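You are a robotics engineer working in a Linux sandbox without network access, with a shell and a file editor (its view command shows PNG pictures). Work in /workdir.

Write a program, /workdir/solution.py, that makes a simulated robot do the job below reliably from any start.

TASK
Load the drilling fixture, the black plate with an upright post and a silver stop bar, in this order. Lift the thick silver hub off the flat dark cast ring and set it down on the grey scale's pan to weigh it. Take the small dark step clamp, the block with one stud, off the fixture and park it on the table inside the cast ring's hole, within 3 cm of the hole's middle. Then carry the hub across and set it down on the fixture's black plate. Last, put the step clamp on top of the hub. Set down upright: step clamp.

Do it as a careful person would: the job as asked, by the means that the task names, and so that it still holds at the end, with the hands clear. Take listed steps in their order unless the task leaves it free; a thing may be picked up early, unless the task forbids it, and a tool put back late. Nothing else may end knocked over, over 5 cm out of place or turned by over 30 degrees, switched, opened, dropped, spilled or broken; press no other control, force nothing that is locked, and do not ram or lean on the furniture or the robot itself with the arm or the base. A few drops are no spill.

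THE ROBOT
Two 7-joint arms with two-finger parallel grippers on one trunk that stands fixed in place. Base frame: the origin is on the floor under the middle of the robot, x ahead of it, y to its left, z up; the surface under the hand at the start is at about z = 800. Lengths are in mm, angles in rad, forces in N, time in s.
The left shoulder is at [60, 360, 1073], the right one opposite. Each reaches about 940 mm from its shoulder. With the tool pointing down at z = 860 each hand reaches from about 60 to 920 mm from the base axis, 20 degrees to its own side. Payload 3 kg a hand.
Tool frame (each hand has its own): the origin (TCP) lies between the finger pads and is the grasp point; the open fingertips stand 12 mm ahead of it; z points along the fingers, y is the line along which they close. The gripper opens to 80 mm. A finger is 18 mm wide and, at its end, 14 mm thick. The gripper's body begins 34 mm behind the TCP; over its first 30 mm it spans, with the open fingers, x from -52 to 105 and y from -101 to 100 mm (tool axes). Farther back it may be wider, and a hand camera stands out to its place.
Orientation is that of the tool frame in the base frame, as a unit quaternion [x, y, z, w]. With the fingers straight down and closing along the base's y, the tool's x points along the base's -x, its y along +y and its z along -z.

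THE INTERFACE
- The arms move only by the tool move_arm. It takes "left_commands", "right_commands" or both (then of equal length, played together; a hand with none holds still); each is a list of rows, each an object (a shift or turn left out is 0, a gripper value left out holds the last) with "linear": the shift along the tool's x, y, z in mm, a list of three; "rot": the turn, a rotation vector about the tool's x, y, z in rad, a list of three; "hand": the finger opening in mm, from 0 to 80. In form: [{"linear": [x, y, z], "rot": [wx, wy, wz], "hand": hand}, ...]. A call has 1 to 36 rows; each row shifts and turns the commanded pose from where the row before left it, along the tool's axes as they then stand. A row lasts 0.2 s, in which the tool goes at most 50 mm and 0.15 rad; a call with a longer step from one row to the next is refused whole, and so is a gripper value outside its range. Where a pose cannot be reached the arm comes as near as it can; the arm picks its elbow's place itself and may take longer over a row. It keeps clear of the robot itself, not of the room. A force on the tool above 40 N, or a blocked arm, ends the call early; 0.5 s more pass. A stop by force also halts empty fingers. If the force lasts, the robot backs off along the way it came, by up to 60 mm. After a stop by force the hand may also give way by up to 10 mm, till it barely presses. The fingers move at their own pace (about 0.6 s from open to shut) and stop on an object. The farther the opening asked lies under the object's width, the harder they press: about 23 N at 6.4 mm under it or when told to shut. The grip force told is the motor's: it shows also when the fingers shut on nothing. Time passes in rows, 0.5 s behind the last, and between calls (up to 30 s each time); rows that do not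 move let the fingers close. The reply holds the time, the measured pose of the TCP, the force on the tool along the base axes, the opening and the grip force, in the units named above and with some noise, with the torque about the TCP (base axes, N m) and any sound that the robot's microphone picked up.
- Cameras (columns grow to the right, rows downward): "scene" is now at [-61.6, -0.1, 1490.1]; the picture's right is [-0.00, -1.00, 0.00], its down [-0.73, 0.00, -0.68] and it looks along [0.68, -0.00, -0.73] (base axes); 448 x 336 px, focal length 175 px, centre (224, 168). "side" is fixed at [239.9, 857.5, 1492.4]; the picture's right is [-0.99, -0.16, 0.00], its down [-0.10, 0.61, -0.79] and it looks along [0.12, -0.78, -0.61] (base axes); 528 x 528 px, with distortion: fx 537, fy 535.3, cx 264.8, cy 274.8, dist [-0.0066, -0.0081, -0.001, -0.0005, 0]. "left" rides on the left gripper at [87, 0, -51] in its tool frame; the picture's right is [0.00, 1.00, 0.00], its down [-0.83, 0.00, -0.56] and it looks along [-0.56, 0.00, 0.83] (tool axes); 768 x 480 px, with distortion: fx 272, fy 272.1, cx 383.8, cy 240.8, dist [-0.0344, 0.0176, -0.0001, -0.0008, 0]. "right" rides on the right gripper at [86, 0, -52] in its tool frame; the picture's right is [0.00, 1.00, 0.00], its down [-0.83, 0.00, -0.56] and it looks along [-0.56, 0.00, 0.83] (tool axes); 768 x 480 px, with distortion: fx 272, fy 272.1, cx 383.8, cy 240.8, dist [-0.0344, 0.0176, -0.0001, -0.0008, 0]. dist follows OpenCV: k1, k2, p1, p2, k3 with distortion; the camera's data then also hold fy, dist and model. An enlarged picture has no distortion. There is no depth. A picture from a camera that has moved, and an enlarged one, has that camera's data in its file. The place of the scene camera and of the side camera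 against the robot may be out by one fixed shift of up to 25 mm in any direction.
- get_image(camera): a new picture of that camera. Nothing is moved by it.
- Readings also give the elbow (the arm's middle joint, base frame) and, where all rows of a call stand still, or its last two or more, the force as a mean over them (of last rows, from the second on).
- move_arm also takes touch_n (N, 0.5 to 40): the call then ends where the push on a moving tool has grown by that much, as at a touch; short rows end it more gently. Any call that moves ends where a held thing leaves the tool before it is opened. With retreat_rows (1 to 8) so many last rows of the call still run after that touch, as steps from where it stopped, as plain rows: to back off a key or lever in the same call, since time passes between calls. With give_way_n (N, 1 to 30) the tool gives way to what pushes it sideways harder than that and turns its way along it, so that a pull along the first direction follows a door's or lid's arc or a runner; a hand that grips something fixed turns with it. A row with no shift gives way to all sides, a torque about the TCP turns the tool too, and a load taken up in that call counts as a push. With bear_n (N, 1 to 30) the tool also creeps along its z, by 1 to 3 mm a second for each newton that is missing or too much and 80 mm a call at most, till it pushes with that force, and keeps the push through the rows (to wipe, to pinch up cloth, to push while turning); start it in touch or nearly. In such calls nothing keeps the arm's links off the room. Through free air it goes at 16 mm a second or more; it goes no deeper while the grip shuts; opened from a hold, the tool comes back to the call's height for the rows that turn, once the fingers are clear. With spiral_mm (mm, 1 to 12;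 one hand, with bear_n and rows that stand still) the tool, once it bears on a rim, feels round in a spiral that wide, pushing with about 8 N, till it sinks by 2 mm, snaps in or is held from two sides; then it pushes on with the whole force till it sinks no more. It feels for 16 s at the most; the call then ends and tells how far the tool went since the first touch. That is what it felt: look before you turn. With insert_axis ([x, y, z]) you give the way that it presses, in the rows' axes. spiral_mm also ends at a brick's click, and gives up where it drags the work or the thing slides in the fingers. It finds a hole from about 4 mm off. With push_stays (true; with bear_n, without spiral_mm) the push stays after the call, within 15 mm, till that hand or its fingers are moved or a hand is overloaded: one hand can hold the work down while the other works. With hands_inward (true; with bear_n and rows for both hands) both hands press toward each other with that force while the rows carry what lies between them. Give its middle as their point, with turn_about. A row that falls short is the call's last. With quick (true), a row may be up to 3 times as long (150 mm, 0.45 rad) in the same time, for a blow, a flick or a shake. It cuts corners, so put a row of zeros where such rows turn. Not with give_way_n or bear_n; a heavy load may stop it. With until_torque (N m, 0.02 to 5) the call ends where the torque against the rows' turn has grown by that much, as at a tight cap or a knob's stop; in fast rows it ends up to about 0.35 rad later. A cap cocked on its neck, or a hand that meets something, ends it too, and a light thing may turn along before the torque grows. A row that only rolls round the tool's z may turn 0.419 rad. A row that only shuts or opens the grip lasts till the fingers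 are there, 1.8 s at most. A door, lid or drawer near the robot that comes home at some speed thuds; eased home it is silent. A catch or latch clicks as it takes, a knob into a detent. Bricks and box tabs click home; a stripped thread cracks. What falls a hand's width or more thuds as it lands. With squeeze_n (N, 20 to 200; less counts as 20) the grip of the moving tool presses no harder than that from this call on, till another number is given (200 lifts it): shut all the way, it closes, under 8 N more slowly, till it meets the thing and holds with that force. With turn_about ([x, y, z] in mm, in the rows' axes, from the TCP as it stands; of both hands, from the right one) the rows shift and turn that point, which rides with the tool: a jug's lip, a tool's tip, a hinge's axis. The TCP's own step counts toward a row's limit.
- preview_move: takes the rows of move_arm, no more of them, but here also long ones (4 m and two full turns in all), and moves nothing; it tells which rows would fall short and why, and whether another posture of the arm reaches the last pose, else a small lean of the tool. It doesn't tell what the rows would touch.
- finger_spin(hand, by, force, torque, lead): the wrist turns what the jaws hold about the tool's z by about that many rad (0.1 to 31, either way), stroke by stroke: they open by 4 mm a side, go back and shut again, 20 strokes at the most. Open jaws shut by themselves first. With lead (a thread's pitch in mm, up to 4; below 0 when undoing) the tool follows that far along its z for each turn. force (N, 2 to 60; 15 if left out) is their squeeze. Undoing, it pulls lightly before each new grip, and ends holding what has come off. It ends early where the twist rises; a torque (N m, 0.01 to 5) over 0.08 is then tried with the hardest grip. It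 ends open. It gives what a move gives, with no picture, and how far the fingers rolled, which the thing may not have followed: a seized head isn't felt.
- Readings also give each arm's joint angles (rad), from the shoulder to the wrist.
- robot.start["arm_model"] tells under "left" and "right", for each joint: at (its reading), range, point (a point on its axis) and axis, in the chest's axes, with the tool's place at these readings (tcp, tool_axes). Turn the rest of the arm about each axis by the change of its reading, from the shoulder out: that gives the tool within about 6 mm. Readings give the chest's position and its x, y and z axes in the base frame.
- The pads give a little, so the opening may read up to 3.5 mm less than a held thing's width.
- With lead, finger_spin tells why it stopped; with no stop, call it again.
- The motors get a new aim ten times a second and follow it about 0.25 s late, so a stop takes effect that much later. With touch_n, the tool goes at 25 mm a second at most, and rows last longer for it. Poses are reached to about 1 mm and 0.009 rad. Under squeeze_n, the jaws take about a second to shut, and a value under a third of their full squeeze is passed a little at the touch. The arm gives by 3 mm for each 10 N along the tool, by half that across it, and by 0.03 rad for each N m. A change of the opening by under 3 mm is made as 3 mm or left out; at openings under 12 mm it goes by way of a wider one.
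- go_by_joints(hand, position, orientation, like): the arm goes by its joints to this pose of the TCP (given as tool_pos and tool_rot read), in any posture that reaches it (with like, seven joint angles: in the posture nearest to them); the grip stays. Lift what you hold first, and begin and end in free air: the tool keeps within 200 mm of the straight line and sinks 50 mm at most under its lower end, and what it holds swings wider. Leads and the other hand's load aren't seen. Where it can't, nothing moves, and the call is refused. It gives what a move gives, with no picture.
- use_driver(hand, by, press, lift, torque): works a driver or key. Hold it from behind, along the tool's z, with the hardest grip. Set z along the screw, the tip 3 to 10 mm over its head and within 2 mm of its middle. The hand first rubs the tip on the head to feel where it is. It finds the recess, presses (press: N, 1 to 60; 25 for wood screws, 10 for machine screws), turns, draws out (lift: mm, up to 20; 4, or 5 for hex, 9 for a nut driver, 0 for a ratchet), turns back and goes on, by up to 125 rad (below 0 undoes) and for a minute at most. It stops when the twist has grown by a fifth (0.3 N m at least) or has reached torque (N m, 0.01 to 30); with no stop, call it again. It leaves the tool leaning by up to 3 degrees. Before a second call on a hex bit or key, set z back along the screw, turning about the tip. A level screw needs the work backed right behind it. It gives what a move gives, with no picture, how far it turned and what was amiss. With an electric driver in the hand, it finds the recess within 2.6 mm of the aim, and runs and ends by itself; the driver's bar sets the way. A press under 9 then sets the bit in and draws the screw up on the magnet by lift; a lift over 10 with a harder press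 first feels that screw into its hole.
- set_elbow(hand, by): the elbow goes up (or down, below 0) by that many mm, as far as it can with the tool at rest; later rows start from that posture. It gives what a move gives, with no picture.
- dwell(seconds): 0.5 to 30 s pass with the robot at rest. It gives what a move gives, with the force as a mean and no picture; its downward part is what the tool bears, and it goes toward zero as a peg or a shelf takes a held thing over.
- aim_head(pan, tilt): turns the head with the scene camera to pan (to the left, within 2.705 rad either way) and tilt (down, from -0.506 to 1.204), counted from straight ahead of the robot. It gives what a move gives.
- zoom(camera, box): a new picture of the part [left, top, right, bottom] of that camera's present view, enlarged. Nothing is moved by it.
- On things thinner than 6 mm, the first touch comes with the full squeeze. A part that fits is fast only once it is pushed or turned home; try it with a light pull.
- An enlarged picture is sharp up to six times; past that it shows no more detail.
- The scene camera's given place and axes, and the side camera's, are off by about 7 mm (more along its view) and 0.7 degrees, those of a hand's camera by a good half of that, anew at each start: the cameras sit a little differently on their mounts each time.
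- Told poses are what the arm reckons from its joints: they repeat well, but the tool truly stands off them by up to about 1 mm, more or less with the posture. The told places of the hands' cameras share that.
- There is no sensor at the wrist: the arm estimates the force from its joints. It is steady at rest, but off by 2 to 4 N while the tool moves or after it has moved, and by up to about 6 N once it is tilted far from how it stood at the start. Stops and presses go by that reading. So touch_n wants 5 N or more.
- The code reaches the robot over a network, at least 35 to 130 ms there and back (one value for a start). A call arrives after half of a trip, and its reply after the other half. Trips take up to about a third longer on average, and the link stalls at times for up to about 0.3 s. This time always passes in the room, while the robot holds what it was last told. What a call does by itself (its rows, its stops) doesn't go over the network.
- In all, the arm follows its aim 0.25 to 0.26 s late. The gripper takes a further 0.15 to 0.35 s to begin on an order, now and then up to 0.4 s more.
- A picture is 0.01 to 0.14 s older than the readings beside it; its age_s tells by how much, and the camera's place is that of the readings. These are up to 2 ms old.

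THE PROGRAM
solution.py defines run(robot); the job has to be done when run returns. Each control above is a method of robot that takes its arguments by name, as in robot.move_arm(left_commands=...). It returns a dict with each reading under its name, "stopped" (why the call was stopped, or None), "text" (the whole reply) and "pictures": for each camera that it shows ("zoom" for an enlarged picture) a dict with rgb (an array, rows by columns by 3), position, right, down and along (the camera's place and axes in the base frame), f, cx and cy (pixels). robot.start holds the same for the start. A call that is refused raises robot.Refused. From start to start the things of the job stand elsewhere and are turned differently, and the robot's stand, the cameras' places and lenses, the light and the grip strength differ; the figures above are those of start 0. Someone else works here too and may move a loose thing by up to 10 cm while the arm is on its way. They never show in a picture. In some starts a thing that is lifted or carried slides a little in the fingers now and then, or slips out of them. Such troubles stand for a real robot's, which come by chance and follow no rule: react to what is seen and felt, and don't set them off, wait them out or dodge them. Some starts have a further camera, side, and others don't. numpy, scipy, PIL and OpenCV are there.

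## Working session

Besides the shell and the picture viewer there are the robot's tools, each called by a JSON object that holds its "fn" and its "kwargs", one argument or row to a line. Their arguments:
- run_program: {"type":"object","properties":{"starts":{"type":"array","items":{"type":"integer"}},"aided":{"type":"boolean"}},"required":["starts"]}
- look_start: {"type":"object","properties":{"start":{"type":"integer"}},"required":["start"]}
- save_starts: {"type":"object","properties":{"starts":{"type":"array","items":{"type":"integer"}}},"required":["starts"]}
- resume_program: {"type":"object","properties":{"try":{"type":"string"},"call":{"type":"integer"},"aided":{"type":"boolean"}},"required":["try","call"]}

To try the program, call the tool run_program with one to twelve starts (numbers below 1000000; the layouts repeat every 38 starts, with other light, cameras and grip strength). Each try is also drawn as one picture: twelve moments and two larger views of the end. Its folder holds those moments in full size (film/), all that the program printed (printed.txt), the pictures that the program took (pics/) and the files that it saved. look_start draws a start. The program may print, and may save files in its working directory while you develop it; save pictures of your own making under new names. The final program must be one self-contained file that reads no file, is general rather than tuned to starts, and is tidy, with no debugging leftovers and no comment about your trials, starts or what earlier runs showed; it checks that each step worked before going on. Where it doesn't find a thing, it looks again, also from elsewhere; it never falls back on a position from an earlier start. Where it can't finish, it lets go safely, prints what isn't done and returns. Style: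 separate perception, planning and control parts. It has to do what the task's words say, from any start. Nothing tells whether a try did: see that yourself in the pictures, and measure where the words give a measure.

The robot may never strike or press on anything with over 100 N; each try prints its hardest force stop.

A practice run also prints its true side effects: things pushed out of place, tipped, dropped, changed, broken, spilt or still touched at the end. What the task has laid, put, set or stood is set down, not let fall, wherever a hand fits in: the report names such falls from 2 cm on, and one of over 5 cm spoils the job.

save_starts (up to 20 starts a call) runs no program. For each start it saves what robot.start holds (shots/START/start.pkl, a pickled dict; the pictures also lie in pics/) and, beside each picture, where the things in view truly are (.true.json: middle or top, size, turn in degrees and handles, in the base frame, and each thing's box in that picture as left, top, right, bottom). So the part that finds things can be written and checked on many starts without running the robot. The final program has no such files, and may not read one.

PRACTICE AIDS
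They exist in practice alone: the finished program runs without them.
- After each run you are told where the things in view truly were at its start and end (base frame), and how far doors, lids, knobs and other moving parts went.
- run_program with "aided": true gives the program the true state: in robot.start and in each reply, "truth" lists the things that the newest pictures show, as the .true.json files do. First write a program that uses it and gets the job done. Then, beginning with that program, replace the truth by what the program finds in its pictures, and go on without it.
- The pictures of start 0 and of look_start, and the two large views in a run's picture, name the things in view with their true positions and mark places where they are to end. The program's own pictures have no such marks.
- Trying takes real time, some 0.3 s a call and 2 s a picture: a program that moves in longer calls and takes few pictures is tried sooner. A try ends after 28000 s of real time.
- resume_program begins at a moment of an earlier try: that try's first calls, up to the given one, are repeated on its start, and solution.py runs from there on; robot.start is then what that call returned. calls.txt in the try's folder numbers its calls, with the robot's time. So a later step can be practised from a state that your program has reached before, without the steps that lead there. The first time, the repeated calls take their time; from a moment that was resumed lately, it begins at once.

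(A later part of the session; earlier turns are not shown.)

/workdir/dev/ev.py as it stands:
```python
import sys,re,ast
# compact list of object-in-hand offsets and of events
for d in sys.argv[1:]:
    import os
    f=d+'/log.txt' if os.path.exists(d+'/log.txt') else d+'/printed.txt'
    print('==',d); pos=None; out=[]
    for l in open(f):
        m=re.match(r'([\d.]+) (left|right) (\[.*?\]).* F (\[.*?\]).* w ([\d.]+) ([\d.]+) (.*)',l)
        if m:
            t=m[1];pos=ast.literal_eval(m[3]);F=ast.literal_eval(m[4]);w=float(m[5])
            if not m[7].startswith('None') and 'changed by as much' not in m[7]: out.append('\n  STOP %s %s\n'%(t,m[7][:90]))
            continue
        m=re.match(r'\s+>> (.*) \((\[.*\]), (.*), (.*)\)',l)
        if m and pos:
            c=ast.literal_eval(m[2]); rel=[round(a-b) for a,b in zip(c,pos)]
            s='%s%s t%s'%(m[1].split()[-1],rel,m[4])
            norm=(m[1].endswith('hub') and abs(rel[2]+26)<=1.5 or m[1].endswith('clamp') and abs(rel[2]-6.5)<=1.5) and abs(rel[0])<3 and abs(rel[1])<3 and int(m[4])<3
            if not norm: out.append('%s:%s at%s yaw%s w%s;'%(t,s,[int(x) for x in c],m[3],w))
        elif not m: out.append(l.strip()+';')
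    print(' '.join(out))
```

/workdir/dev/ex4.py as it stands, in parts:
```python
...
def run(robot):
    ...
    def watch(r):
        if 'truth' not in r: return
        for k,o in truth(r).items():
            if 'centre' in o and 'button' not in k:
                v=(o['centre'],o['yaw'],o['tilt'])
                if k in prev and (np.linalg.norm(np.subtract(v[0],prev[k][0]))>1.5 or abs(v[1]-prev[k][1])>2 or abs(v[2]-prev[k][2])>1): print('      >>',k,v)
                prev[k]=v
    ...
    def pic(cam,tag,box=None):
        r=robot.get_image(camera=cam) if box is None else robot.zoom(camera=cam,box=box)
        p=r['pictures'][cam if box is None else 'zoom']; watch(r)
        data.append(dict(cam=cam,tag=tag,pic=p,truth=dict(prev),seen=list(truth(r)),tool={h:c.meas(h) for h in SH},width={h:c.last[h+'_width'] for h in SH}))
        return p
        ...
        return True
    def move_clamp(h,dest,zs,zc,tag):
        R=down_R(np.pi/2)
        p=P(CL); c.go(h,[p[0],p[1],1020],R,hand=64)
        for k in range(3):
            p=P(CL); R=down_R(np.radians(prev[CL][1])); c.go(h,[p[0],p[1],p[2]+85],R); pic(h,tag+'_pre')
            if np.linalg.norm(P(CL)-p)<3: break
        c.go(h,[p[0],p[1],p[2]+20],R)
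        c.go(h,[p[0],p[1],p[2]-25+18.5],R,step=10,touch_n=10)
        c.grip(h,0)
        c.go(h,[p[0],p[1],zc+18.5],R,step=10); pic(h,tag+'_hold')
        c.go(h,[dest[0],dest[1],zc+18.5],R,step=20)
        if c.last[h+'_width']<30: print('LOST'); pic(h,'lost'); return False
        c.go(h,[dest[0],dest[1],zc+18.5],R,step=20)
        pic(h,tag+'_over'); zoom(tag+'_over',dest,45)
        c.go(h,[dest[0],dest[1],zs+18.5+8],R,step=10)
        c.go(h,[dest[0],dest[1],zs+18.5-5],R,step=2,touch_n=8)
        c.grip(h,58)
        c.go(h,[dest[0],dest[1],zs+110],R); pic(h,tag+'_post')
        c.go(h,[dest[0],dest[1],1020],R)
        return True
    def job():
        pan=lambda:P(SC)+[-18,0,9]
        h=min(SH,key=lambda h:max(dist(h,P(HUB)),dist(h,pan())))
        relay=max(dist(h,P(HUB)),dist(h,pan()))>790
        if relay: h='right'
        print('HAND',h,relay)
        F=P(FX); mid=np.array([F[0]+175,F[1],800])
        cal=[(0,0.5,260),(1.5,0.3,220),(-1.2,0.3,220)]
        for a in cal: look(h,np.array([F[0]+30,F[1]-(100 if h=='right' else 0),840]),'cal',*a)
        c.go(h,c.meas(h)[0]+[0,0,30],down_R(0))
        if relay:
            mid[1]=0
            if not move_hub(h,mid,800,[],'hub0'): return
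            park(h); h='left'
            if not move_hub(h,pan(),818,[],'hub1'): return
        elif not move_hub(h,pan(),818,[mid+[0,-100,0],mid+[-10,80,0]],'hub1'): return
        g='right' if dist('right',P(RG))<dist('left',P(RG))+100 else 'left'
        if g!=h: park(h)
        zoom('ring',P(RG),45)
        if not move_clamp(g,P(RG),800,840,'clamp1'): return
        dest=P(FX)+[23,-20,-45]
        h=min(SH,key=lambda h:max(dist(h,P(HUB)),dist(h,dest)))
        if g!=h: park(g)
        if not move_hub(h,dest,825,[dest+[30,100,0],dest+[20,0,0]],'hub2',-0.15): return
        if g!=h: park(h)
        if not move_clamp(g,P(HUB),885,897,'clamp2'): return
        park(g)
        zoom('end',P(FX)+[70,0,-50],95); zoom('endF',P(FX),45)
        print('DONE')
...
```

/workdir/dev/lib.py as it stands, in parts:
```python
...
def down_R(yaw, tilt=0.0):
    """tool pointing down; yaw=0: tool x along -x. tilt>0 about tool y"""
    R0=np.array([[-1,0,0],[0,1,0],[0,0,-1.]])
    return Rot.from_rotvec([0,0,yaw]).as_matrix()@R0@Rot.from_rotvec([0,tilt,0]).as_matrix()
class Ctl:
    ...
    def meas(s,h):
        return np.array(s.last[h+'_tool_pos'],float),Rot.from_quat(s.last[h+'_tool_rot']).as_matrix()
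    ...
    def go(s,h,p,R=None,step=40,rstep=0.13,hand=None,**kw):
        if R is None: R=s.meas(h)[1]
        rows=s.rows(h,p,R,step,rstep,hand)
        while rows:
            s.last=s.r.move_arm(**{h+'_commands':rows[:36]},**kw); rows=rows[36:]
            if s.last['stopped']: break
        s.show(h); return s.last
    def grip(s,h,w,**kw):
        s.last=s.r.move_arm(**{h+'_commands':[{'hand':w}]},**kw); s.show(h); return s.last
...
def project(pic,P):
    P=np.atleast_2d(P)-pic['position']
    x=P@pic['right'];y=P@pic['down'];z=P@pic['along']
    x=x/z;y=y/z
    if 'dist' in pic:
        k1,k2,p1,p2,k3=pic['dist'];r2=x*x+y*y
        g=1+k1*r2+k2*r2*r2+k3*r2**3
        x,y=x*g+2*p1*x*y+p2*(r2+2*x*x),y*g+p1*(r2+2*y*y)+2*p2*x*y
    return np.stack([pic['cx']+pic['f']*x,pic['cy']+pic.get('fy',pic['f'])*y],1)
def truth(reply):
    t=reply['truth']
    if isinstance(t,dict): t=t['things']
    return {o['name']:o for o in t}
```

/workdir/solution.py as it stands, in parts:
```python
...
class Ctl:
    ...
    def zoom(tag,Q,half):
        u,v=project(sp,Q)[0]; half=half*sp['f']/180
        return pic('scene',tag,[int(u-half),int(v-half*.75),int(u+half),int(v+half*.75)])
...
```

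```bash
cd /workdir; python3 dev/ev.py runs/007_start*; for s in 2 8 10; do echo; tail -18 runs/007_start$s/log.txt | sed -E 's/M \[[^]]*\]//; s/\[[-0-9., ]*0\.7[0-9., -]*\] F/F/' | cut -c1-150; done
```

```text
== runs/007_start1
HAND right False; 32.1:hub[0, 0, -24] t0 at[600, -348, 867] yaw91.0 w33.0; DONE;
== runs/007_start10
HAND left False; 61.6:clamp[3, 5, -86] t0 at[454, 150, 850] yaw90.0 w63.8; 61.6:clamp[9, 15, -86] t0 at[460, 160, 850] yaw89.0 w63.8; 62.4:clamp[32, 49, -84] t0 at[492, 209, 850] yaw87.0 w63.8; 
  STOP 64.7 stopped in row 2 (right hand): the force on the tool passed its limit at 51 N (the reading
 
  STOP 68.8 stopped in row 5 (right hand): the force on the tool passed its limit at 46 N (the reading
 LOST;
== runs/007_start11
HAND left False; 76.2:clamp[0, 0, 1] t1 at[550, -136, 860] yaw90.0 w39.7; 77.8:clamp[0, 0, 2] t1 at[550, -137, 828] yaw90.0 w40.0; 79.5:clamp[0, 0, 2] t0 at[550, -137, 825] yaw90.0 w40.0; DONE;
== runs/007_start2
HAND right False; 65.5:clamp[2, 27, -85] t0 at[502, -139, 850] yaw90.0 w64.4; 65.5:clamp[4, 58, -85] t0 at[504, -108, 850] yaw90.0 w64.4; 66.7:clamp[1, 13, -85] t0 at[505, -95, 850] yaw90.0 w64.4; 
  STOP 68.8 stopped in row 2 (right hand): the force on the tool passed its limit at 40 N (the reading
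 
  STOP 73.3 stopped in row 6 (right hand): the force on the tool passed its limit at 50 N (the reading
 
  STOP 74.5 stopped in row 2 (right hand): the force on the tool passed its limit at 40 N (the reading
 LOST;
== runs/007_start4
HAND right False; DONE;
== runs/007_start6
HAND left False; DONE;
== runs/007_start8
HAND right False; 59.6:clamp[-9, 49, -85] t0 at[491, 32, 850] yaw91.0 w64.2; 59.6:clamp[-11, 56, -85] t0 at[489, 39, 850] yaw91.0 w64.2; 60.6:clamp[-5, 33, -85] t0 at[484, 71, 850] yaw90.0 w64.2; 61.4:clamp[-3, 22, -85] t0 at[484, 88, 850] yaw88.0 w64.0; 61.4:fixture[0, -36, -65] t0 at[487, 30, 870] yaw87.0 w64.0; 
  STOP 62.4 stopped in row 2 (right hand): the force on the tool passed its limit at 41 N (the reading
 
  STOP 66.3 stopped in row 4 (right hand): the force on the tool passed its limit at 40 N (the reading
 
  STOP 67.3 stopped in row 2 (right hand): the force on the tool passed its limit at 40 N (the reading
 LOST;
== runs/007_start9
HAND left False; 190.5:clamp[0, 0, 0] t1 at[463, 47, 916] yaw91.0 w39.9; 191.3:clamp[0, 1, -1] t1 at[464, 49, 915] yaw90.0 w39.9; 192.3:clamp[0, 1, -1] t1 at[465, 49, 911] yaw90.0 w39.9; DONE;

56.2 right [553.5, 93.5, 873.2] [0.0, 1.0, 0.0, -0.003] F [-1.8, -1.5, -3.5]  w 33.1 0.0 None []
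      >> aluminium hub ([553.0, 94.0, 848.0], 90.0, 0)
58.3 right [552.2, 93.0, 871.1] [0.0, 1.0, 0.003, 0.002] F [-0.8, 3.3, -0.5]  w 9.9 0.0 None []
59.6 right [552.1, 93.0, 952.9] [0.0, 1.0, -0.002, -0.001] F [1.3, 1.9, -1.1]  w 9.9 0.1 None []
60.8 right [551.5, 94.1, 1000.4] [-0.001, 1.0, -0.002, -0.001] F [0.2, 1.6, -1.4]  w 9.9 0.1 None []
64.2 right [498.8, -167.9, 1018.3] F [0.4, 1.8, -1.1]  w 64.4 0.0 None []
65.5 right [500.5, -166.2, 935.2] F [0.9, 1.2, -0.7]  w 64.4 0.0 None []
      >> step clamp ([502.0, -139.0, 850.0], 90.0, 0)
      >> step clamp ([504.0, -108.0, 850.0], 90.0, 0)
66.7 right [504.0, -108.0, 934.8] F [-0.1, 0.8, -0.5]  w 64.4 0.0 None []
      >> step clamp ([505.0, -95.0, 850.0], 90.0, 0)
67.7 right [504.8, -95.3, 934.3] F [0.2, 0.5, -1.5]  w 64.4 0.0 None []
68.8 right [505.6, -96.1, 933.6] F [0.2, 1.5, -1.0]  w 64.4 0.0 stopped in row 2 (right hand): the force on the tool passed its limit at 40 N (the rea
70.0 right [507.0, -95.1, 930.9] F [3.8, 2.0, -1.0]  w 63.8 0.1 stopped in row 2 (right hand): the force on the tool changed by as much as was asked; 
71.4 right [505.6, -95.2, 930.2] F [0.2, 0.8, -1.6]  w 0.0 21.4 None []
73.3 right [506.0, -94.1, 904.0] F [0.6, 2.2, -0.8]  w 0.0 0.1 stopped in row 6 (right hand): the force on the tool passed its limit at 50 N (the read
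74.5 right [509.4, -102.6, 904.4] F [-0.1, 3.4, -1.5]  w 0.0 0.0 stopped in row 2 (right hand): the force on the tool passed its limit at 40 N (the re
LOST

53.0 right [551.1, 243.4, 872.8] [-0.001, 1.0, 0.001, 0.004] F [-2.0, 0.1, 0.6]  w 10.4 0.0 None []
54.2 right [551.8, 242.3, 952.5] [-0.002, 1.0, 0.001, -0.001] F [-2.0, 1.8, 0.5]  w 10.4 0.0 None []
55.2 right [553.4, 241.8, 1000.1] [0.003, 1.0, -0.004, -0.001] F [-1.5, 0.2, -1.6]  w 10.4 0.2 None []
58.4 right [499.2, -18.2, 1020.0] F [-1.4, 0.2, 0.6]  w 64.2 0.0 None []
59.6 right [500.3, -16.9, 935.2] F [-3.5, -0.1, 1.1]  w 64.2 0.1 None []
      >> step clamp ([491.0, 32.0, 850.0], 91.0, 0)
      >> step clamp ([489.0, 39.0, 850.0], 91.0, 0)
60.6 right [489.1, 38.3, 935.0] F [-1.3, 0.3, 1.5]  w 64.2 0.0 None []
      >> step clamp ([484.0, 71.0, 850.0], 90.0, 0)
61.4 right [486.7, 65.8, 934.6] F [0.7, -11.7, 2.8]  w 64.0 0.0 None []
      >> step clamp ([484.0, 88.0, 850.0], 88.0, 0)
      >> drilling fixture ([487.0, 30.0, 870.0], 87.0, 0)
62.4 right [487.5, 65.9, 931.5] F [-2.3, -1.9, 1.5]  w 64.2 0.1 stopped in row 2 (right hand): the force on the tool passed its limit at 41 N (the rea
63.7 right [488.1, 65.6, 923.5] F [-1.4, -1.3, 0.3]  w 64.2 0.0 stopped in row 2 (right hand): the force on the tool changed by as much as was asked; 
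65.0 right [487.6, 67.0, 924.1] F [-0.6, 1.0, 1.2]  w 0.0 28.1 None []
66.3 right [486.8, 69.0, 906.3] F [1.0, 0.4, 1.0]  w 9.6 0.0 stopped in row 4 (right hand): the force on the tool passed its limit at 40 N (the readin
67.3 right [489.0, 62.3, 906.0] F [-0.8, 0.0, -0.2]  w 0.0 0.0 stopped in row 2 (right hand): the force on the tool passed its limit at 40 N (the read
LOST

51.2 left [502.4, 404.8, 869.4] [-0.001, 1.0, -0.001, 0.001] F [3.0, -0.3, 2.2]  w 9.9 0.1 None []
52.4 left [501.4, 404.6, 952.9] [-0.001, 1.0, -0.001, 0.001] F [2.1, 1.8, 2.1]  w 9.9 0.1 None []
53.4 left [502.2, 404.7, 999.9] [0.004, 1.0, 0.004, -0.002] F [-0.5, -0.8, 1.5]  w 9.9 0.0 None []
54.4 left [502.8, 404.5, 1050.0] [0.004, 1.0, 0.004, -0.003] F [0.5, -1.5, 1.1]  w 9.9 0.2 None []
56.1 left [379.0, 500.2, 1179.5] [-0.003, 1.0, -0.002, 0.003] F [0.3, -0.9, 1.0]  w 9.9 0.0 None []
60.5 right [450.2, 144.4, 1019.7] F [0.4, 0.6, -0.8]  w 63.8 0.2 None []
61.6 right [451.1, 145.1, 936.4] F [0.3, -0.4, 0.7]  w 63.8 0.0 None []
      >> step clamp ([454.0, 150.0, 850.0], 90.0, 0)
      >> step clamp ([460.0, 160.0, 850.0], 89.0, 0)
62.4 right [459.9, 159.6, 934.1] F [-0.4, 0.4, -0.5]  w 63.8 0.1 None []
      >> step clamp ([492.0, 209.0, 850.0], 87.0, 0)
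63.5 right [491.7, 209.7, 935.3] F [0.2, 0.2, -1.0]  w 63.8 0.0 None []
64.7 right [492.6, 213.4, 901.6] F [0.7, 1.1, 1.5]  w 63.8 0.0 stopped in row 2 (right hand): the force on the tool passed its limit at 51 N (the read
65.8 right [492.6, 213.5, 902.4] F [0.9, 2.2, 1.7]  w 63.8 0.0 stopped in row 2 (right hand): the force on the tool changed by as much as was asked; t
67.4 right [492.8, 213.0, 902.9] F [-0.7, 0.9, 2.0]  w 0.0 23.8 None []
68.8 right [491.0, 215.0, 898.2] F [0.3, 1.5, -0.1]  w 0.8 0.1 stopped in row 5 (right hand): the force on the tool passed its limit at 46 N (the read
72.2 right [550.0, -56.7, 861.3] F [-0.4, 2.8, 0.1]  w 0.0 0.1 None []
LOST
```

```bash
cd /workdir; cat > dev/ex5.py <<'E'
def run(robot):
    import sys; so=sys.stdout; sys.stdout=open("log.txt","w")
    c=Ctl(robot); out=[]
    c.go('left',[520,420,1150],down_R(0))
    c.go('left',[520,420,1080],down_R(-np.pi/2,-0.975))
    P=np.array([520,-150,1010.])
    for yaw,w in ((0,60),(np.pi/2,60),(-np.pi/2,20)):
        c.go('right',P,down_R(yaw),hand=w)
        p=robot.get_image(camera='left')['pictures']['left']
        u,v=project(p,P+[0,0,60])[0]
        z=robot.zoom(camera='left',box=[int(u-80),int(v-50),int(u+80),int(v+50)])['pictures']['zoom']
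        out.append((z,c.meas('right')))
    pickle.dump(out,open('ex5.pkl','wb'))
    sys.stdout.close(); sys.stdout=so
E
cat dev/lib.py dev/ex5.py > solution.py
```

```text
(no output)
```

{"fn": "run_program", "kwargs": {
  "starts": [0],
  "aided": true
}}

```text
start 0: the program ran to its end; ended at 20 s after 11 calls; force stops 0; side effects: none; picture: runs/008_start0/film.png
truly, at the start (base frame, mm): aluminium hub middle [508.0, -255.0, 846.0], turned 90.0 degrees; parts scale pan top [460.0, 205.0, 818.0], turned 90.0 degrees; step clamp middle [408.0, -55.0, 850.0], turned 90.0 degrees; long wooden table top [600.0, -25.0, 800.0], turned 90.0 degrees; drilling fixture middle [398.0, -25.0, 870.0], turned 90.0 degrees; parts scale tare button middle [564.0, 260.0, 819.0], slid to -0.0 (shut 0.0, open 2.0); parts scale middle [478.0, 205.0, 809.0], turned 90.0 degrees; cast ring blank middle [508.0, -255.0, 808.0], turned 90.0 degrees; spare chuck jaw middle [708.0, -25.0, 820.0], turned 90.0 degrees
truly, at the end (base frame, mm): aluminium hub middle [508.0, -255.0, 846.0], turned 90.0 degrees; parts scale pan top [460.0, 205.0, 818.0], turned 90.0 degrees; step clamp middle [408.0, -55.0, 850.0], turned 90.0 degrees; long wooden table top [600.0, -25.0, 800.0], turned 90.0 degrees; drilling fixture middle [398.0, -25.0, 870.0], turned 90.0 degrees; cast ring blank middle [508.0, -255.0, 808.0], turned 90.0 degrees; spare chuck jaw middle [708.0, -25.0, 820.0], turned 90.0 degrees; parts scale tare button middle [564.0, 260.0, 819.0], slid to -0.0 (shut 0.0, open 2.0); parts scale middle [478.0, 205.0, 809.0], turned 90.0 degrees
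truly, parts that move: parts scale tare button slides from 0 (shut) to 2 (open) mm: -0 at the start, -0 to -0 on the way, -0 at the end
```

```bash
cd /workdir; cat > dev/hv.py <<'E'
import sys; sys.path.insert(0,'dev')
from lib import *
import glob
out=pickle.load(open(sorted(glob.glob('runs/*/ex5.pkl'))[-1],'rb'))
ims=[]
for z,(p,R) in out:
    # rectify onto the vertical plane y=const through the TCP, 3 px per mm
    xs=np.arange(-120,120,1/3); zs=np.arange(150,-25,-1/3)
    X,Z=np.meshgrid(xs,zs)
    uv=project(z,np.stack([p[0]+X.ravel(),np.full(X.size,p[1]),p[2]+Z.ravel()],1)).reshape(*X.shape,2).astype(np.float32)
    im=cv2.remap(z['rgb'],uv[...,0],uv[...,1],cv2.INTER_LINEAR)
    im=(255*(im/255.)**0.7).astype(np.uint8)
    for x in range(-120,120,20):
        cv2.line(im,((x+120)*3,0),((x+120)*3,im.shape[0]),(255,255,0),1); cv2.putText(im,str(x),((x+120)*3,12),0,0.4,(255,0,0))
    for zz in range(-20,150,20):
        cv2.line(im,(0,(150-zz)*3),(im.shape[1],(150-zz)*3),(255,255,0),1); cv2.putText(im,str(zz),(0,(150-zz)*3),0,0.4,(255,0,0))
    ims.append(im); print(z['position'],p)
cv2.imwrite('m1.png',np.vstack([np.hstack(ims[:2]),np.hstack([ims[2],ims[2]*0])])[...,::-1])
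E
python3 dev/hv.py
```

```text
[ 520.3  512.4 1036.5] [ 520.3 -149.7 1010.3]
[ 520.5  512.  1036.5] [ 520.  -149.6 1010.3]
[ 520.4  512.  1036.6] [ 520.4 -150.2 1010.5]
```

View /workdir/m1.png

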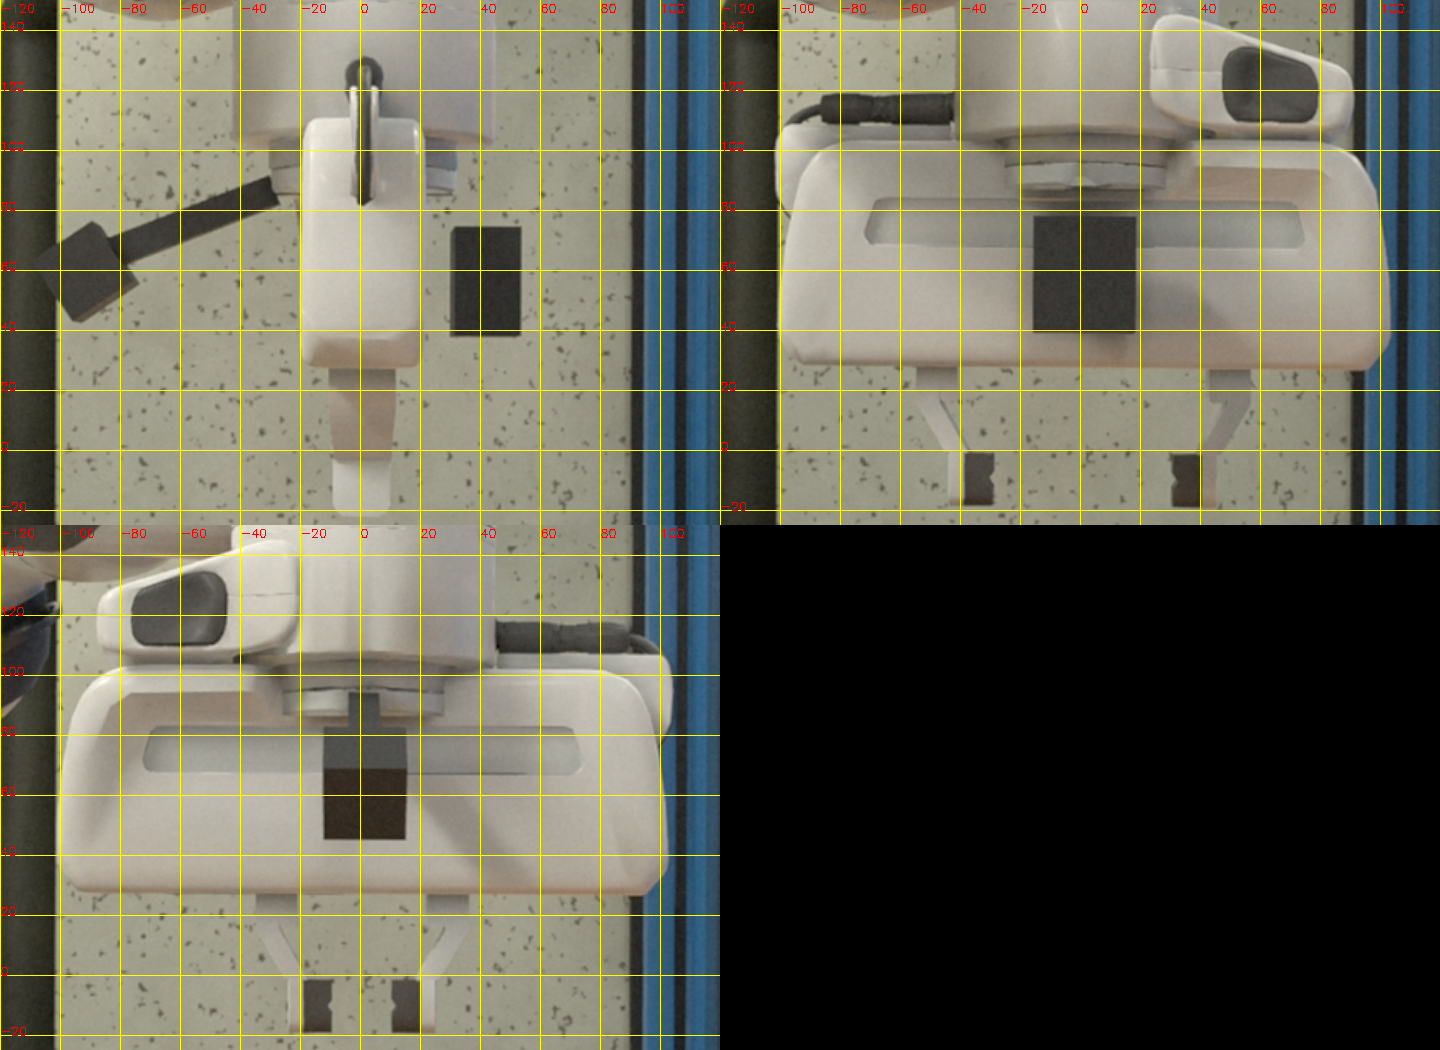

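```bash
cd /workdir; cat > dev/ex6.py <<'E'
def run(robot):
    import sys; so=sys.stdout; sys.stdout=open("log.txt","w")
    c=Ctl(robot); h='right'
    def cl(tag):
        r=robot.get_image(camera='scene') if tag=='start' else c.last
        o=truth(r)['step clamp']; print(tag,o['centre'],o['yaw'],o['tilt'],c.last[h+'_width'],c.last[h+'_grip_force'],c.last[h+'_tool_pos'],(c.last['stopped'] or '')[:70],file=so); return o
    c.go('left',[380,500,1180],down_R(0))
    o=cl('start'); p=np.array(o['centre'],float)
    R=down_R(np.pi/2)
    c.go(h,[p[0],p[1],1000],R,hand=64); c.go(h,[p[0],p[1],843.5],R); c.grip(h,0); c.go(h,[p[0],p[1],860],R)
    c.go(h,[580,-60,860],R);c.go(h,[580,-60,818],R,step=10,touch_n=8); c.grip(h,60); c.go(h,[580,-60,920],R)
    for yaw,tilt in ((0,0),(45,0),(90,0),(0,-0.45),(45,-0.45),(180,0.3)):
        o=cl('start'); p=np.array(o['centre'],float); a=np.radians(o['yaw'])
        s=p+20*np.array([np.cos(a),np.sin(a),0]); s[2]=800+36
        R=down_R(np.radians(yaw),tilt)
        c.go(h,s+[0,0,70],R,hand=40); c.go(h,s,R,step=20); c.grip(h,0); cl('grip %s %s'%(yaw,tilt))
        c.go(h,s+[0,0,15],R,step=10); cl('  up')
        c.go(h,s+[40,40,25],R); c.go(h,s+[0,0,15],R); c.last=robot.dwell(seconds=5); cl('  shaken')
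        c.go(h,s+[0,0,-5],R,step=2,touch_n=8); cl('  down'); c.grip(h,40); c.go(h,s+[0,0,70],R); cl('  free')
    sys.stdout.close(); sys.stdout=so
E
cat dev/lib.py dev/ex6.py > solution.py
```

```text
(no output)
```

{"fn": "run_program", "kwargs": {
  "starts": [0],
  "aided": true
}}

```text
start 0: the program ran to its end; ended at 131 s after 76 calls; force stops 0; side effects: none; picture: runs/009_start0/film.png
truly, at the start (base frame, mm): aluminium hub middle [508.0, -255.0, 846.0], turned 90.0 degrees; parts scale pan top [460.0, 205.0, 818.0], turned 90.0 degrees; step clamp middle [408.0, -55.0, 850.0], turned 90.0 degrees; long wooden table top [600.0, -25.0, 800.0], turned 90.0 degrees; drilling fixture middle [398.0, -25.0, 870.0], turned 90.0 degrees; parts scale tare button middle [564.0, 260.0, 819.0], slid to -0.0 (shut 0.0, open 2.0); parts scale middle [478.0, 205.0, 809.0], turned 90.0 degrees; cast ring blank middle [508.0, -255.0, 808.0], turned 90.0 degrees; spare chuck jaw middle [708.0, -25.0, 820.0], turned 90.0 degrees
truly, at the end (base frame, mm): aluminium hub middle [508.0, -255.0, 846.0], turned 90.0 degrees; parts scale pan top [460.0, 205.0, 818.0], turned 90.0 degrees; step clamp middle [584.0, -59.0, 825.0], turned 91.0 degrees; long wooden table top [600.0, -25.0, 800.0], turned 90.0 degrees; drilling fixture middle [398.0, -25.0, 870.0], turned 90.0 degrees; spare chuck jaw middle [708.0, -25.0, 820.0], turned 90.0 degrees; cast ring blank middle [508.0, -255.0, 808.0], turned 90.0 degrees; parts scale middle [478.0, 205.0, 809.0], turned 90.0 degrees; parts scale tare button middle [564.0, 260.0, 819.0], slid to -0.0 (shut 0.0, open 2.0)
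truly, parts that move: parts scale tare button slides from 0 (shut) to 2 (open) mm: -0 at the start, -0 to -0 on the way, -0 at the end
u
  free [582.0, -59.0, 825.0] 90.0 0 39.8 0.1 [580.4, -39.7, 906.1] 
start [582.0, -59.0, 825.0] 90.0 0 39.8 0.1 [580.4, -39.7, 906.1] 
grip 45 0 [582.0, -59.0, 825.0] 91.0 0 17.9 22.7 [581.2, -38.5, 836.3] 
  up [582.0, -60.0, 840.0] 91.0 0 17.9 22.3 [582.1, -39.4, 850.7] 
  shaken [582.0, -59.0, 840.0] 91.0 0 17.9 22.2 [581.7, -38.7, 851.1] 
  down [583.0, -59.0, 825.0] 91.0 0 17.9 23.6 [582.1, -39.3, 836.4] stopped in row 11 (right hand): the force on the tool changed by as mu
  free [583.0, -59.0, 825.0] 91.0 0 39.8 0.1 [581.7, -39.1, 905.6] 
start [583.0, -59.0, 825.0] 91.0 0 39.8 0.1 [581.7, -39.1, 905.6] 
grip 90 0 [583.0, -59.0, 825.0] 90.0 0 17.9 23.3 [582.5, -39.1, 836.0] 
  up [583.0, -59.0, 840.0] 91.0 0 17.9 22.9 [582.4, -38.9, 851.3] 
  shaken [583.0, -59.0, 840.0] 90.0 0 17.9 23.0 [582.7, -39.3, 851.1] 
  down [584.0, -59.0, 825.0] 90.0 0 17.9 22.6 [583.3, -39.2, 836.2] stopped in row 11 (right hand): the force on the tool changed by as mu
  free [584.0, -59.0, 825.0] 90.0 0 39.8 0.1 [582.1, -38.5, 905.4] 
start [584.0, -59.0, 825.0] 90.0 0 39.8 0.1 [582.1, -38.5, 905.4] 
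grip 0 -0.45 [584.0, -59.0, 825.0] 90.0 0 17.9 22.5 [583.9, -38.5, 836.5] 
  up [583.0, -59.0, 840.0] 91.0 0 17.9 23.3 [583.5, -38.5, 851.5] 
  shaken [583.0, -59.0, 839.0] 90.0 0 17.9 23.0 [583.6, -38.8, 850.8] 
  down [584.0, -59.0, 825.0] 91.0 0 17.9 22.9 [583.9, -38.8, 836.5] stopped in row 10 (right hand): the force on the tool changed by as mu
  free [584.0, -59.0, 825.0] 91.0 0 39.8 0.0 [583.7, -40.2, 905.2] 
start [584.0, -59.0, 825.0] 91.0 0 39.8 0.0 [583.7, -40.2, 905.2] 
grip 45 -0.45 [584.0, -59.0, 825.0] 91.0 0 17.9 22.9 [583.4, -38.9, 835.9] 
  up [584.0, -59.0, 840.0] 90.0 0 17.9 22.9 [583.0, -39.6, 851.0] 
  shaken [585.0, -60.0, 840.0] 91.0 0 17.9 23.1 [584.1, -39.8, 851.3] 
  down [584.0, -59.0, 825.0] 91.0 0 17.9 23.2 [583.2, -38.6, 836.1] stopped in row 11 (right hand): the force on the tool changed by as mu
  free [584.0, -59.0, 825.0] 91.0 0 39.8 0.0 [583.9, -39.2, 904.9] 
start [584.0, -59.0, 825.0] 91.0 0 39.8 0.0 [583.9, -39.2, 904.9] 
grip 180 0.3 [584.0, -59.0, 825.0] 91.0 0 17.9 22.2 [583.7, -39.1, 835.5] 
  up [584.0, -60.0, 840.0] 91.0 0 17.9 23.3 [583.8, -39.7, 850.8] 
  shaken [584.0, -60.0, 841.0] 91.0 0 17.9 23.3 [584.0, -39.3, 851.0] 
  down [584.0, -59.0, 825.0] 91.0 0 17.9 23.2 [583.2, -39.2, 835.4] stopped in row 11 (right hand): the force on the tool changed by as mu
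  free [584.0, -59.0, 825.0] 91.0 0 39.8 0.2 [583.4, -39.1, 906.2]
```

```bash
cd /workdir; head -22 runs/009_start0/printed.txt
```

```text
start [408.0, -55.0, 850.0] 90.0 0 80.1 0.0 [557.0, -408.6, 1113.8] 
start [581.0, -59.0, 825.0] 90.0 0 59.9 0.1 [579.2, -59.1, 917.3] 
grip 0 0 [581.0, -58.0, 825.0] 90.0 0 17.9 23.3 [580.8, -38.3, 836.2] 
  up [581.0, -60.0, 840.0] 90.0 0 17.9 23.2 [580.9, -39.5, 851.4] 
  shaken [582.0, -59.0, 840.0] 90.0 0 17.9 23.0 [581.3, -39.1, 851.3] 
  down [582.0, -59.0, 825.0] 90.0 0 17.9 23.0 [581.9, -39.0, 836.3] stopped in row 11 (right hand): the force on the tool changed by as mu
  free [582.0, -59.0, 825.0] 90.0 0 39.8 0.1 [580.4, -39.7, 906.1] 
start [582.0, -59.0, 825.0] 90.0 0 39.8 0.1 [580.4, -39.7, 906.1] 
grip 45 0 [582.0, -59.0, 825.0] 91.0 0 17.9 22.7 [581.2, -38.5, 836.3] 
  up [582.0, -60.0, 840.0] 91.0 0 17.9 22.3 [582.1, -39.4, 850.7] 
  shaken [582.0, -59.0, 840.0] 91.0 0 17.9 22.2 [581.7, -38.7, 851.1] 
  down [583.0, -59.0, 825.0] 91.0 0 17.9 23.6 [582.1, -39.3, 836.4] stopped in row 11 (right hand): the force on the tool changed by as mu
  free [583.0, -59.0, 825.0] 91.0 0 39.8 0.1 [581.7, -39.1, 905.6] 
start [583.0, -59.0, 825.0] 91.0 0 39.8 0.1 [581.7, -39.1, 905.6] 
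grip 90 0 [583.0, -59.0, 825.0] 90.0 0 17.9 23.3 [582.5, -39.1, 836.0] 
  up [583.0, -59.0, 840.0] 91.0 0 17.9 22.9 [582.4, -38.9, 851.3] 
  shaken [583.0, -59.0, 840.0] 90.0 0 17.9 23.0 [582.7, -39.3, 851.1] 
  down [584.0, -59.0, 825.0] 90.0 0 17.9 22.6 [583.3, -39.2, 836.2] stopped in row 11 (right hand): the force on the tool changed by as mu
  free [584.0, -59.0, 825.0] 90.0 0 39.8 0.1 [582.1, -38.5, 905.4] 
start [584.0, -59.0, 825.0] 90.0 0 39.8 0.1 [582.1, -38.5, 905.4] 
grip 0 -0.45 [584.0, -59.0, 825.0] 90.0 0 17.9 22.5 [583.9, -38.5, 836.5] 
  up [583.0, -59.0, 840.0] 91.0 0 17.9 23.3 [583.5, -38.5, 851.5] 
```

```bash
cd /workdir; python3 - <<'E'
s=open('dev/ex4.py').read()
a=s.index("    def move_clamp"); b=s.index("    def job")
new='''    def clear(p,R,w):
        boxes=[((-22,22),(-104,104),(-60,-34)),((-32,32),(-104,104),(-112,-60)),((-53,-20),(-17,17),(-83,-44)),((72,111),(-14,14),(-85,-48)),((28,80),(-6,6),(-98,-68)),((-11,11),(-w/2-26,w/2+26),(-34,-6)),((-10,10),(-w/2-14,w/2+14),(-6,12))]
        F=P(FX); pts=np.array([[F[0]-40,F[1]+50,z] for z in range(830,941,5)])
        q=(pts-p)@R; d=1e9
        for b in boxes:
            b=np.array(b); d=min(d,np.linalg.norm(np.maximum(np.maximum(b[:,0]-q,q-b[:,1]),0),axis=1).min()-8)
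        return d
    def move_clamp(h,dest,zs,zc,tag):
        def stud():
            a=np.radians(prev[CL][1]); return P(CL)+20*np.array([np.cos(a),np.sin(a),0])+[0,0,11]
        p=stud(); c.go(h,[p[0],p[1],1020],hand=40)
        for k in range(8):
            p=stud()
            _,yaw,tilt=max((min(clear(p,down_R(y,t),40),18)-abs(t)*15-abs(y)*0.5,y,t) for y in np.radians(np.arange(-90,181,15)) for t in (0,-.2,-.4,.2,.4))
            R=down_R(yaw,tilt); c.go(h,p+[0,0,100],R); pic(h,tag+'_pre'); c.last=robot.dwell(seconds=0.5); watch(c.last)
            if np.linalg.norm(stud()-p)<2: break
        print('GRASP',yaw,tilt,clear(p,R,40))
        c.go(h,p+[0,0,42],R); pic(h,tag+'_near')
        c.go(h,p,R,step=10,touch_n=10)
        c.grip(h,0)
        dest=dest+(p-P(CL))*[1,1,0]
        c.go(h,[p[0],p[1],zc+36],R,step=10); pic(h,tag+'_hold')
        def lost():
            if c.last[h+'_width']<12 or c.last['stopped']:
                print('LOST'); print(c.last['text'].replace('\\n',' | ')[-400:]); c.last=robot.dwell(seconds=1); watch(c.last); c.go(h,c.meas(h)[0]*[1,1,0]+[0,0,990],hand=40); pic(h,'lost'); zoom('lost',P(CL),45); return True
        if lost(): return False
        c.go(h,[dest[0],dest[1],zc+36],R,step=20)
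        if lost(): return False
        c.go(h,[dest[0],dest[1],zc+36],R,step=20)
        pic(h,tag+'_over'); zoom(tag+'_over',dest,45)
        if lost(): return False
        c.go(h,[dest[0],dest[1],zs+36-5],R,step=2,touch_n=8)
        c.grip(h,40)
        c.go(h,[dest[0],dest[1],zs+130],R); pic(h,tag+'_post')
        c.go(h,[dest[0],dest[1],1020],R)
        return True
'''
s=s[:a]+new+s[b:]
s=s.replace("897,'clamp2'","905,'clamp2'")
open('dev/ex7.py','w').write(s)
e=open('dev/ev.py').read().replace("abs(rel[2]-6.5)<=1.5) and abs(rel[0])<3 and abs(rel[1])<3","abs(rel[2]+11)<=1.5) and abs((rel[0]**2+rel[1]**2)**.5-(20 if m[1].endswith('clamp') else 0))<3")
open('dev/ev.py','w').write(e)
E
cat dev/lib.py dev/ex7.py > solution.py
```

```text
(no output)
```

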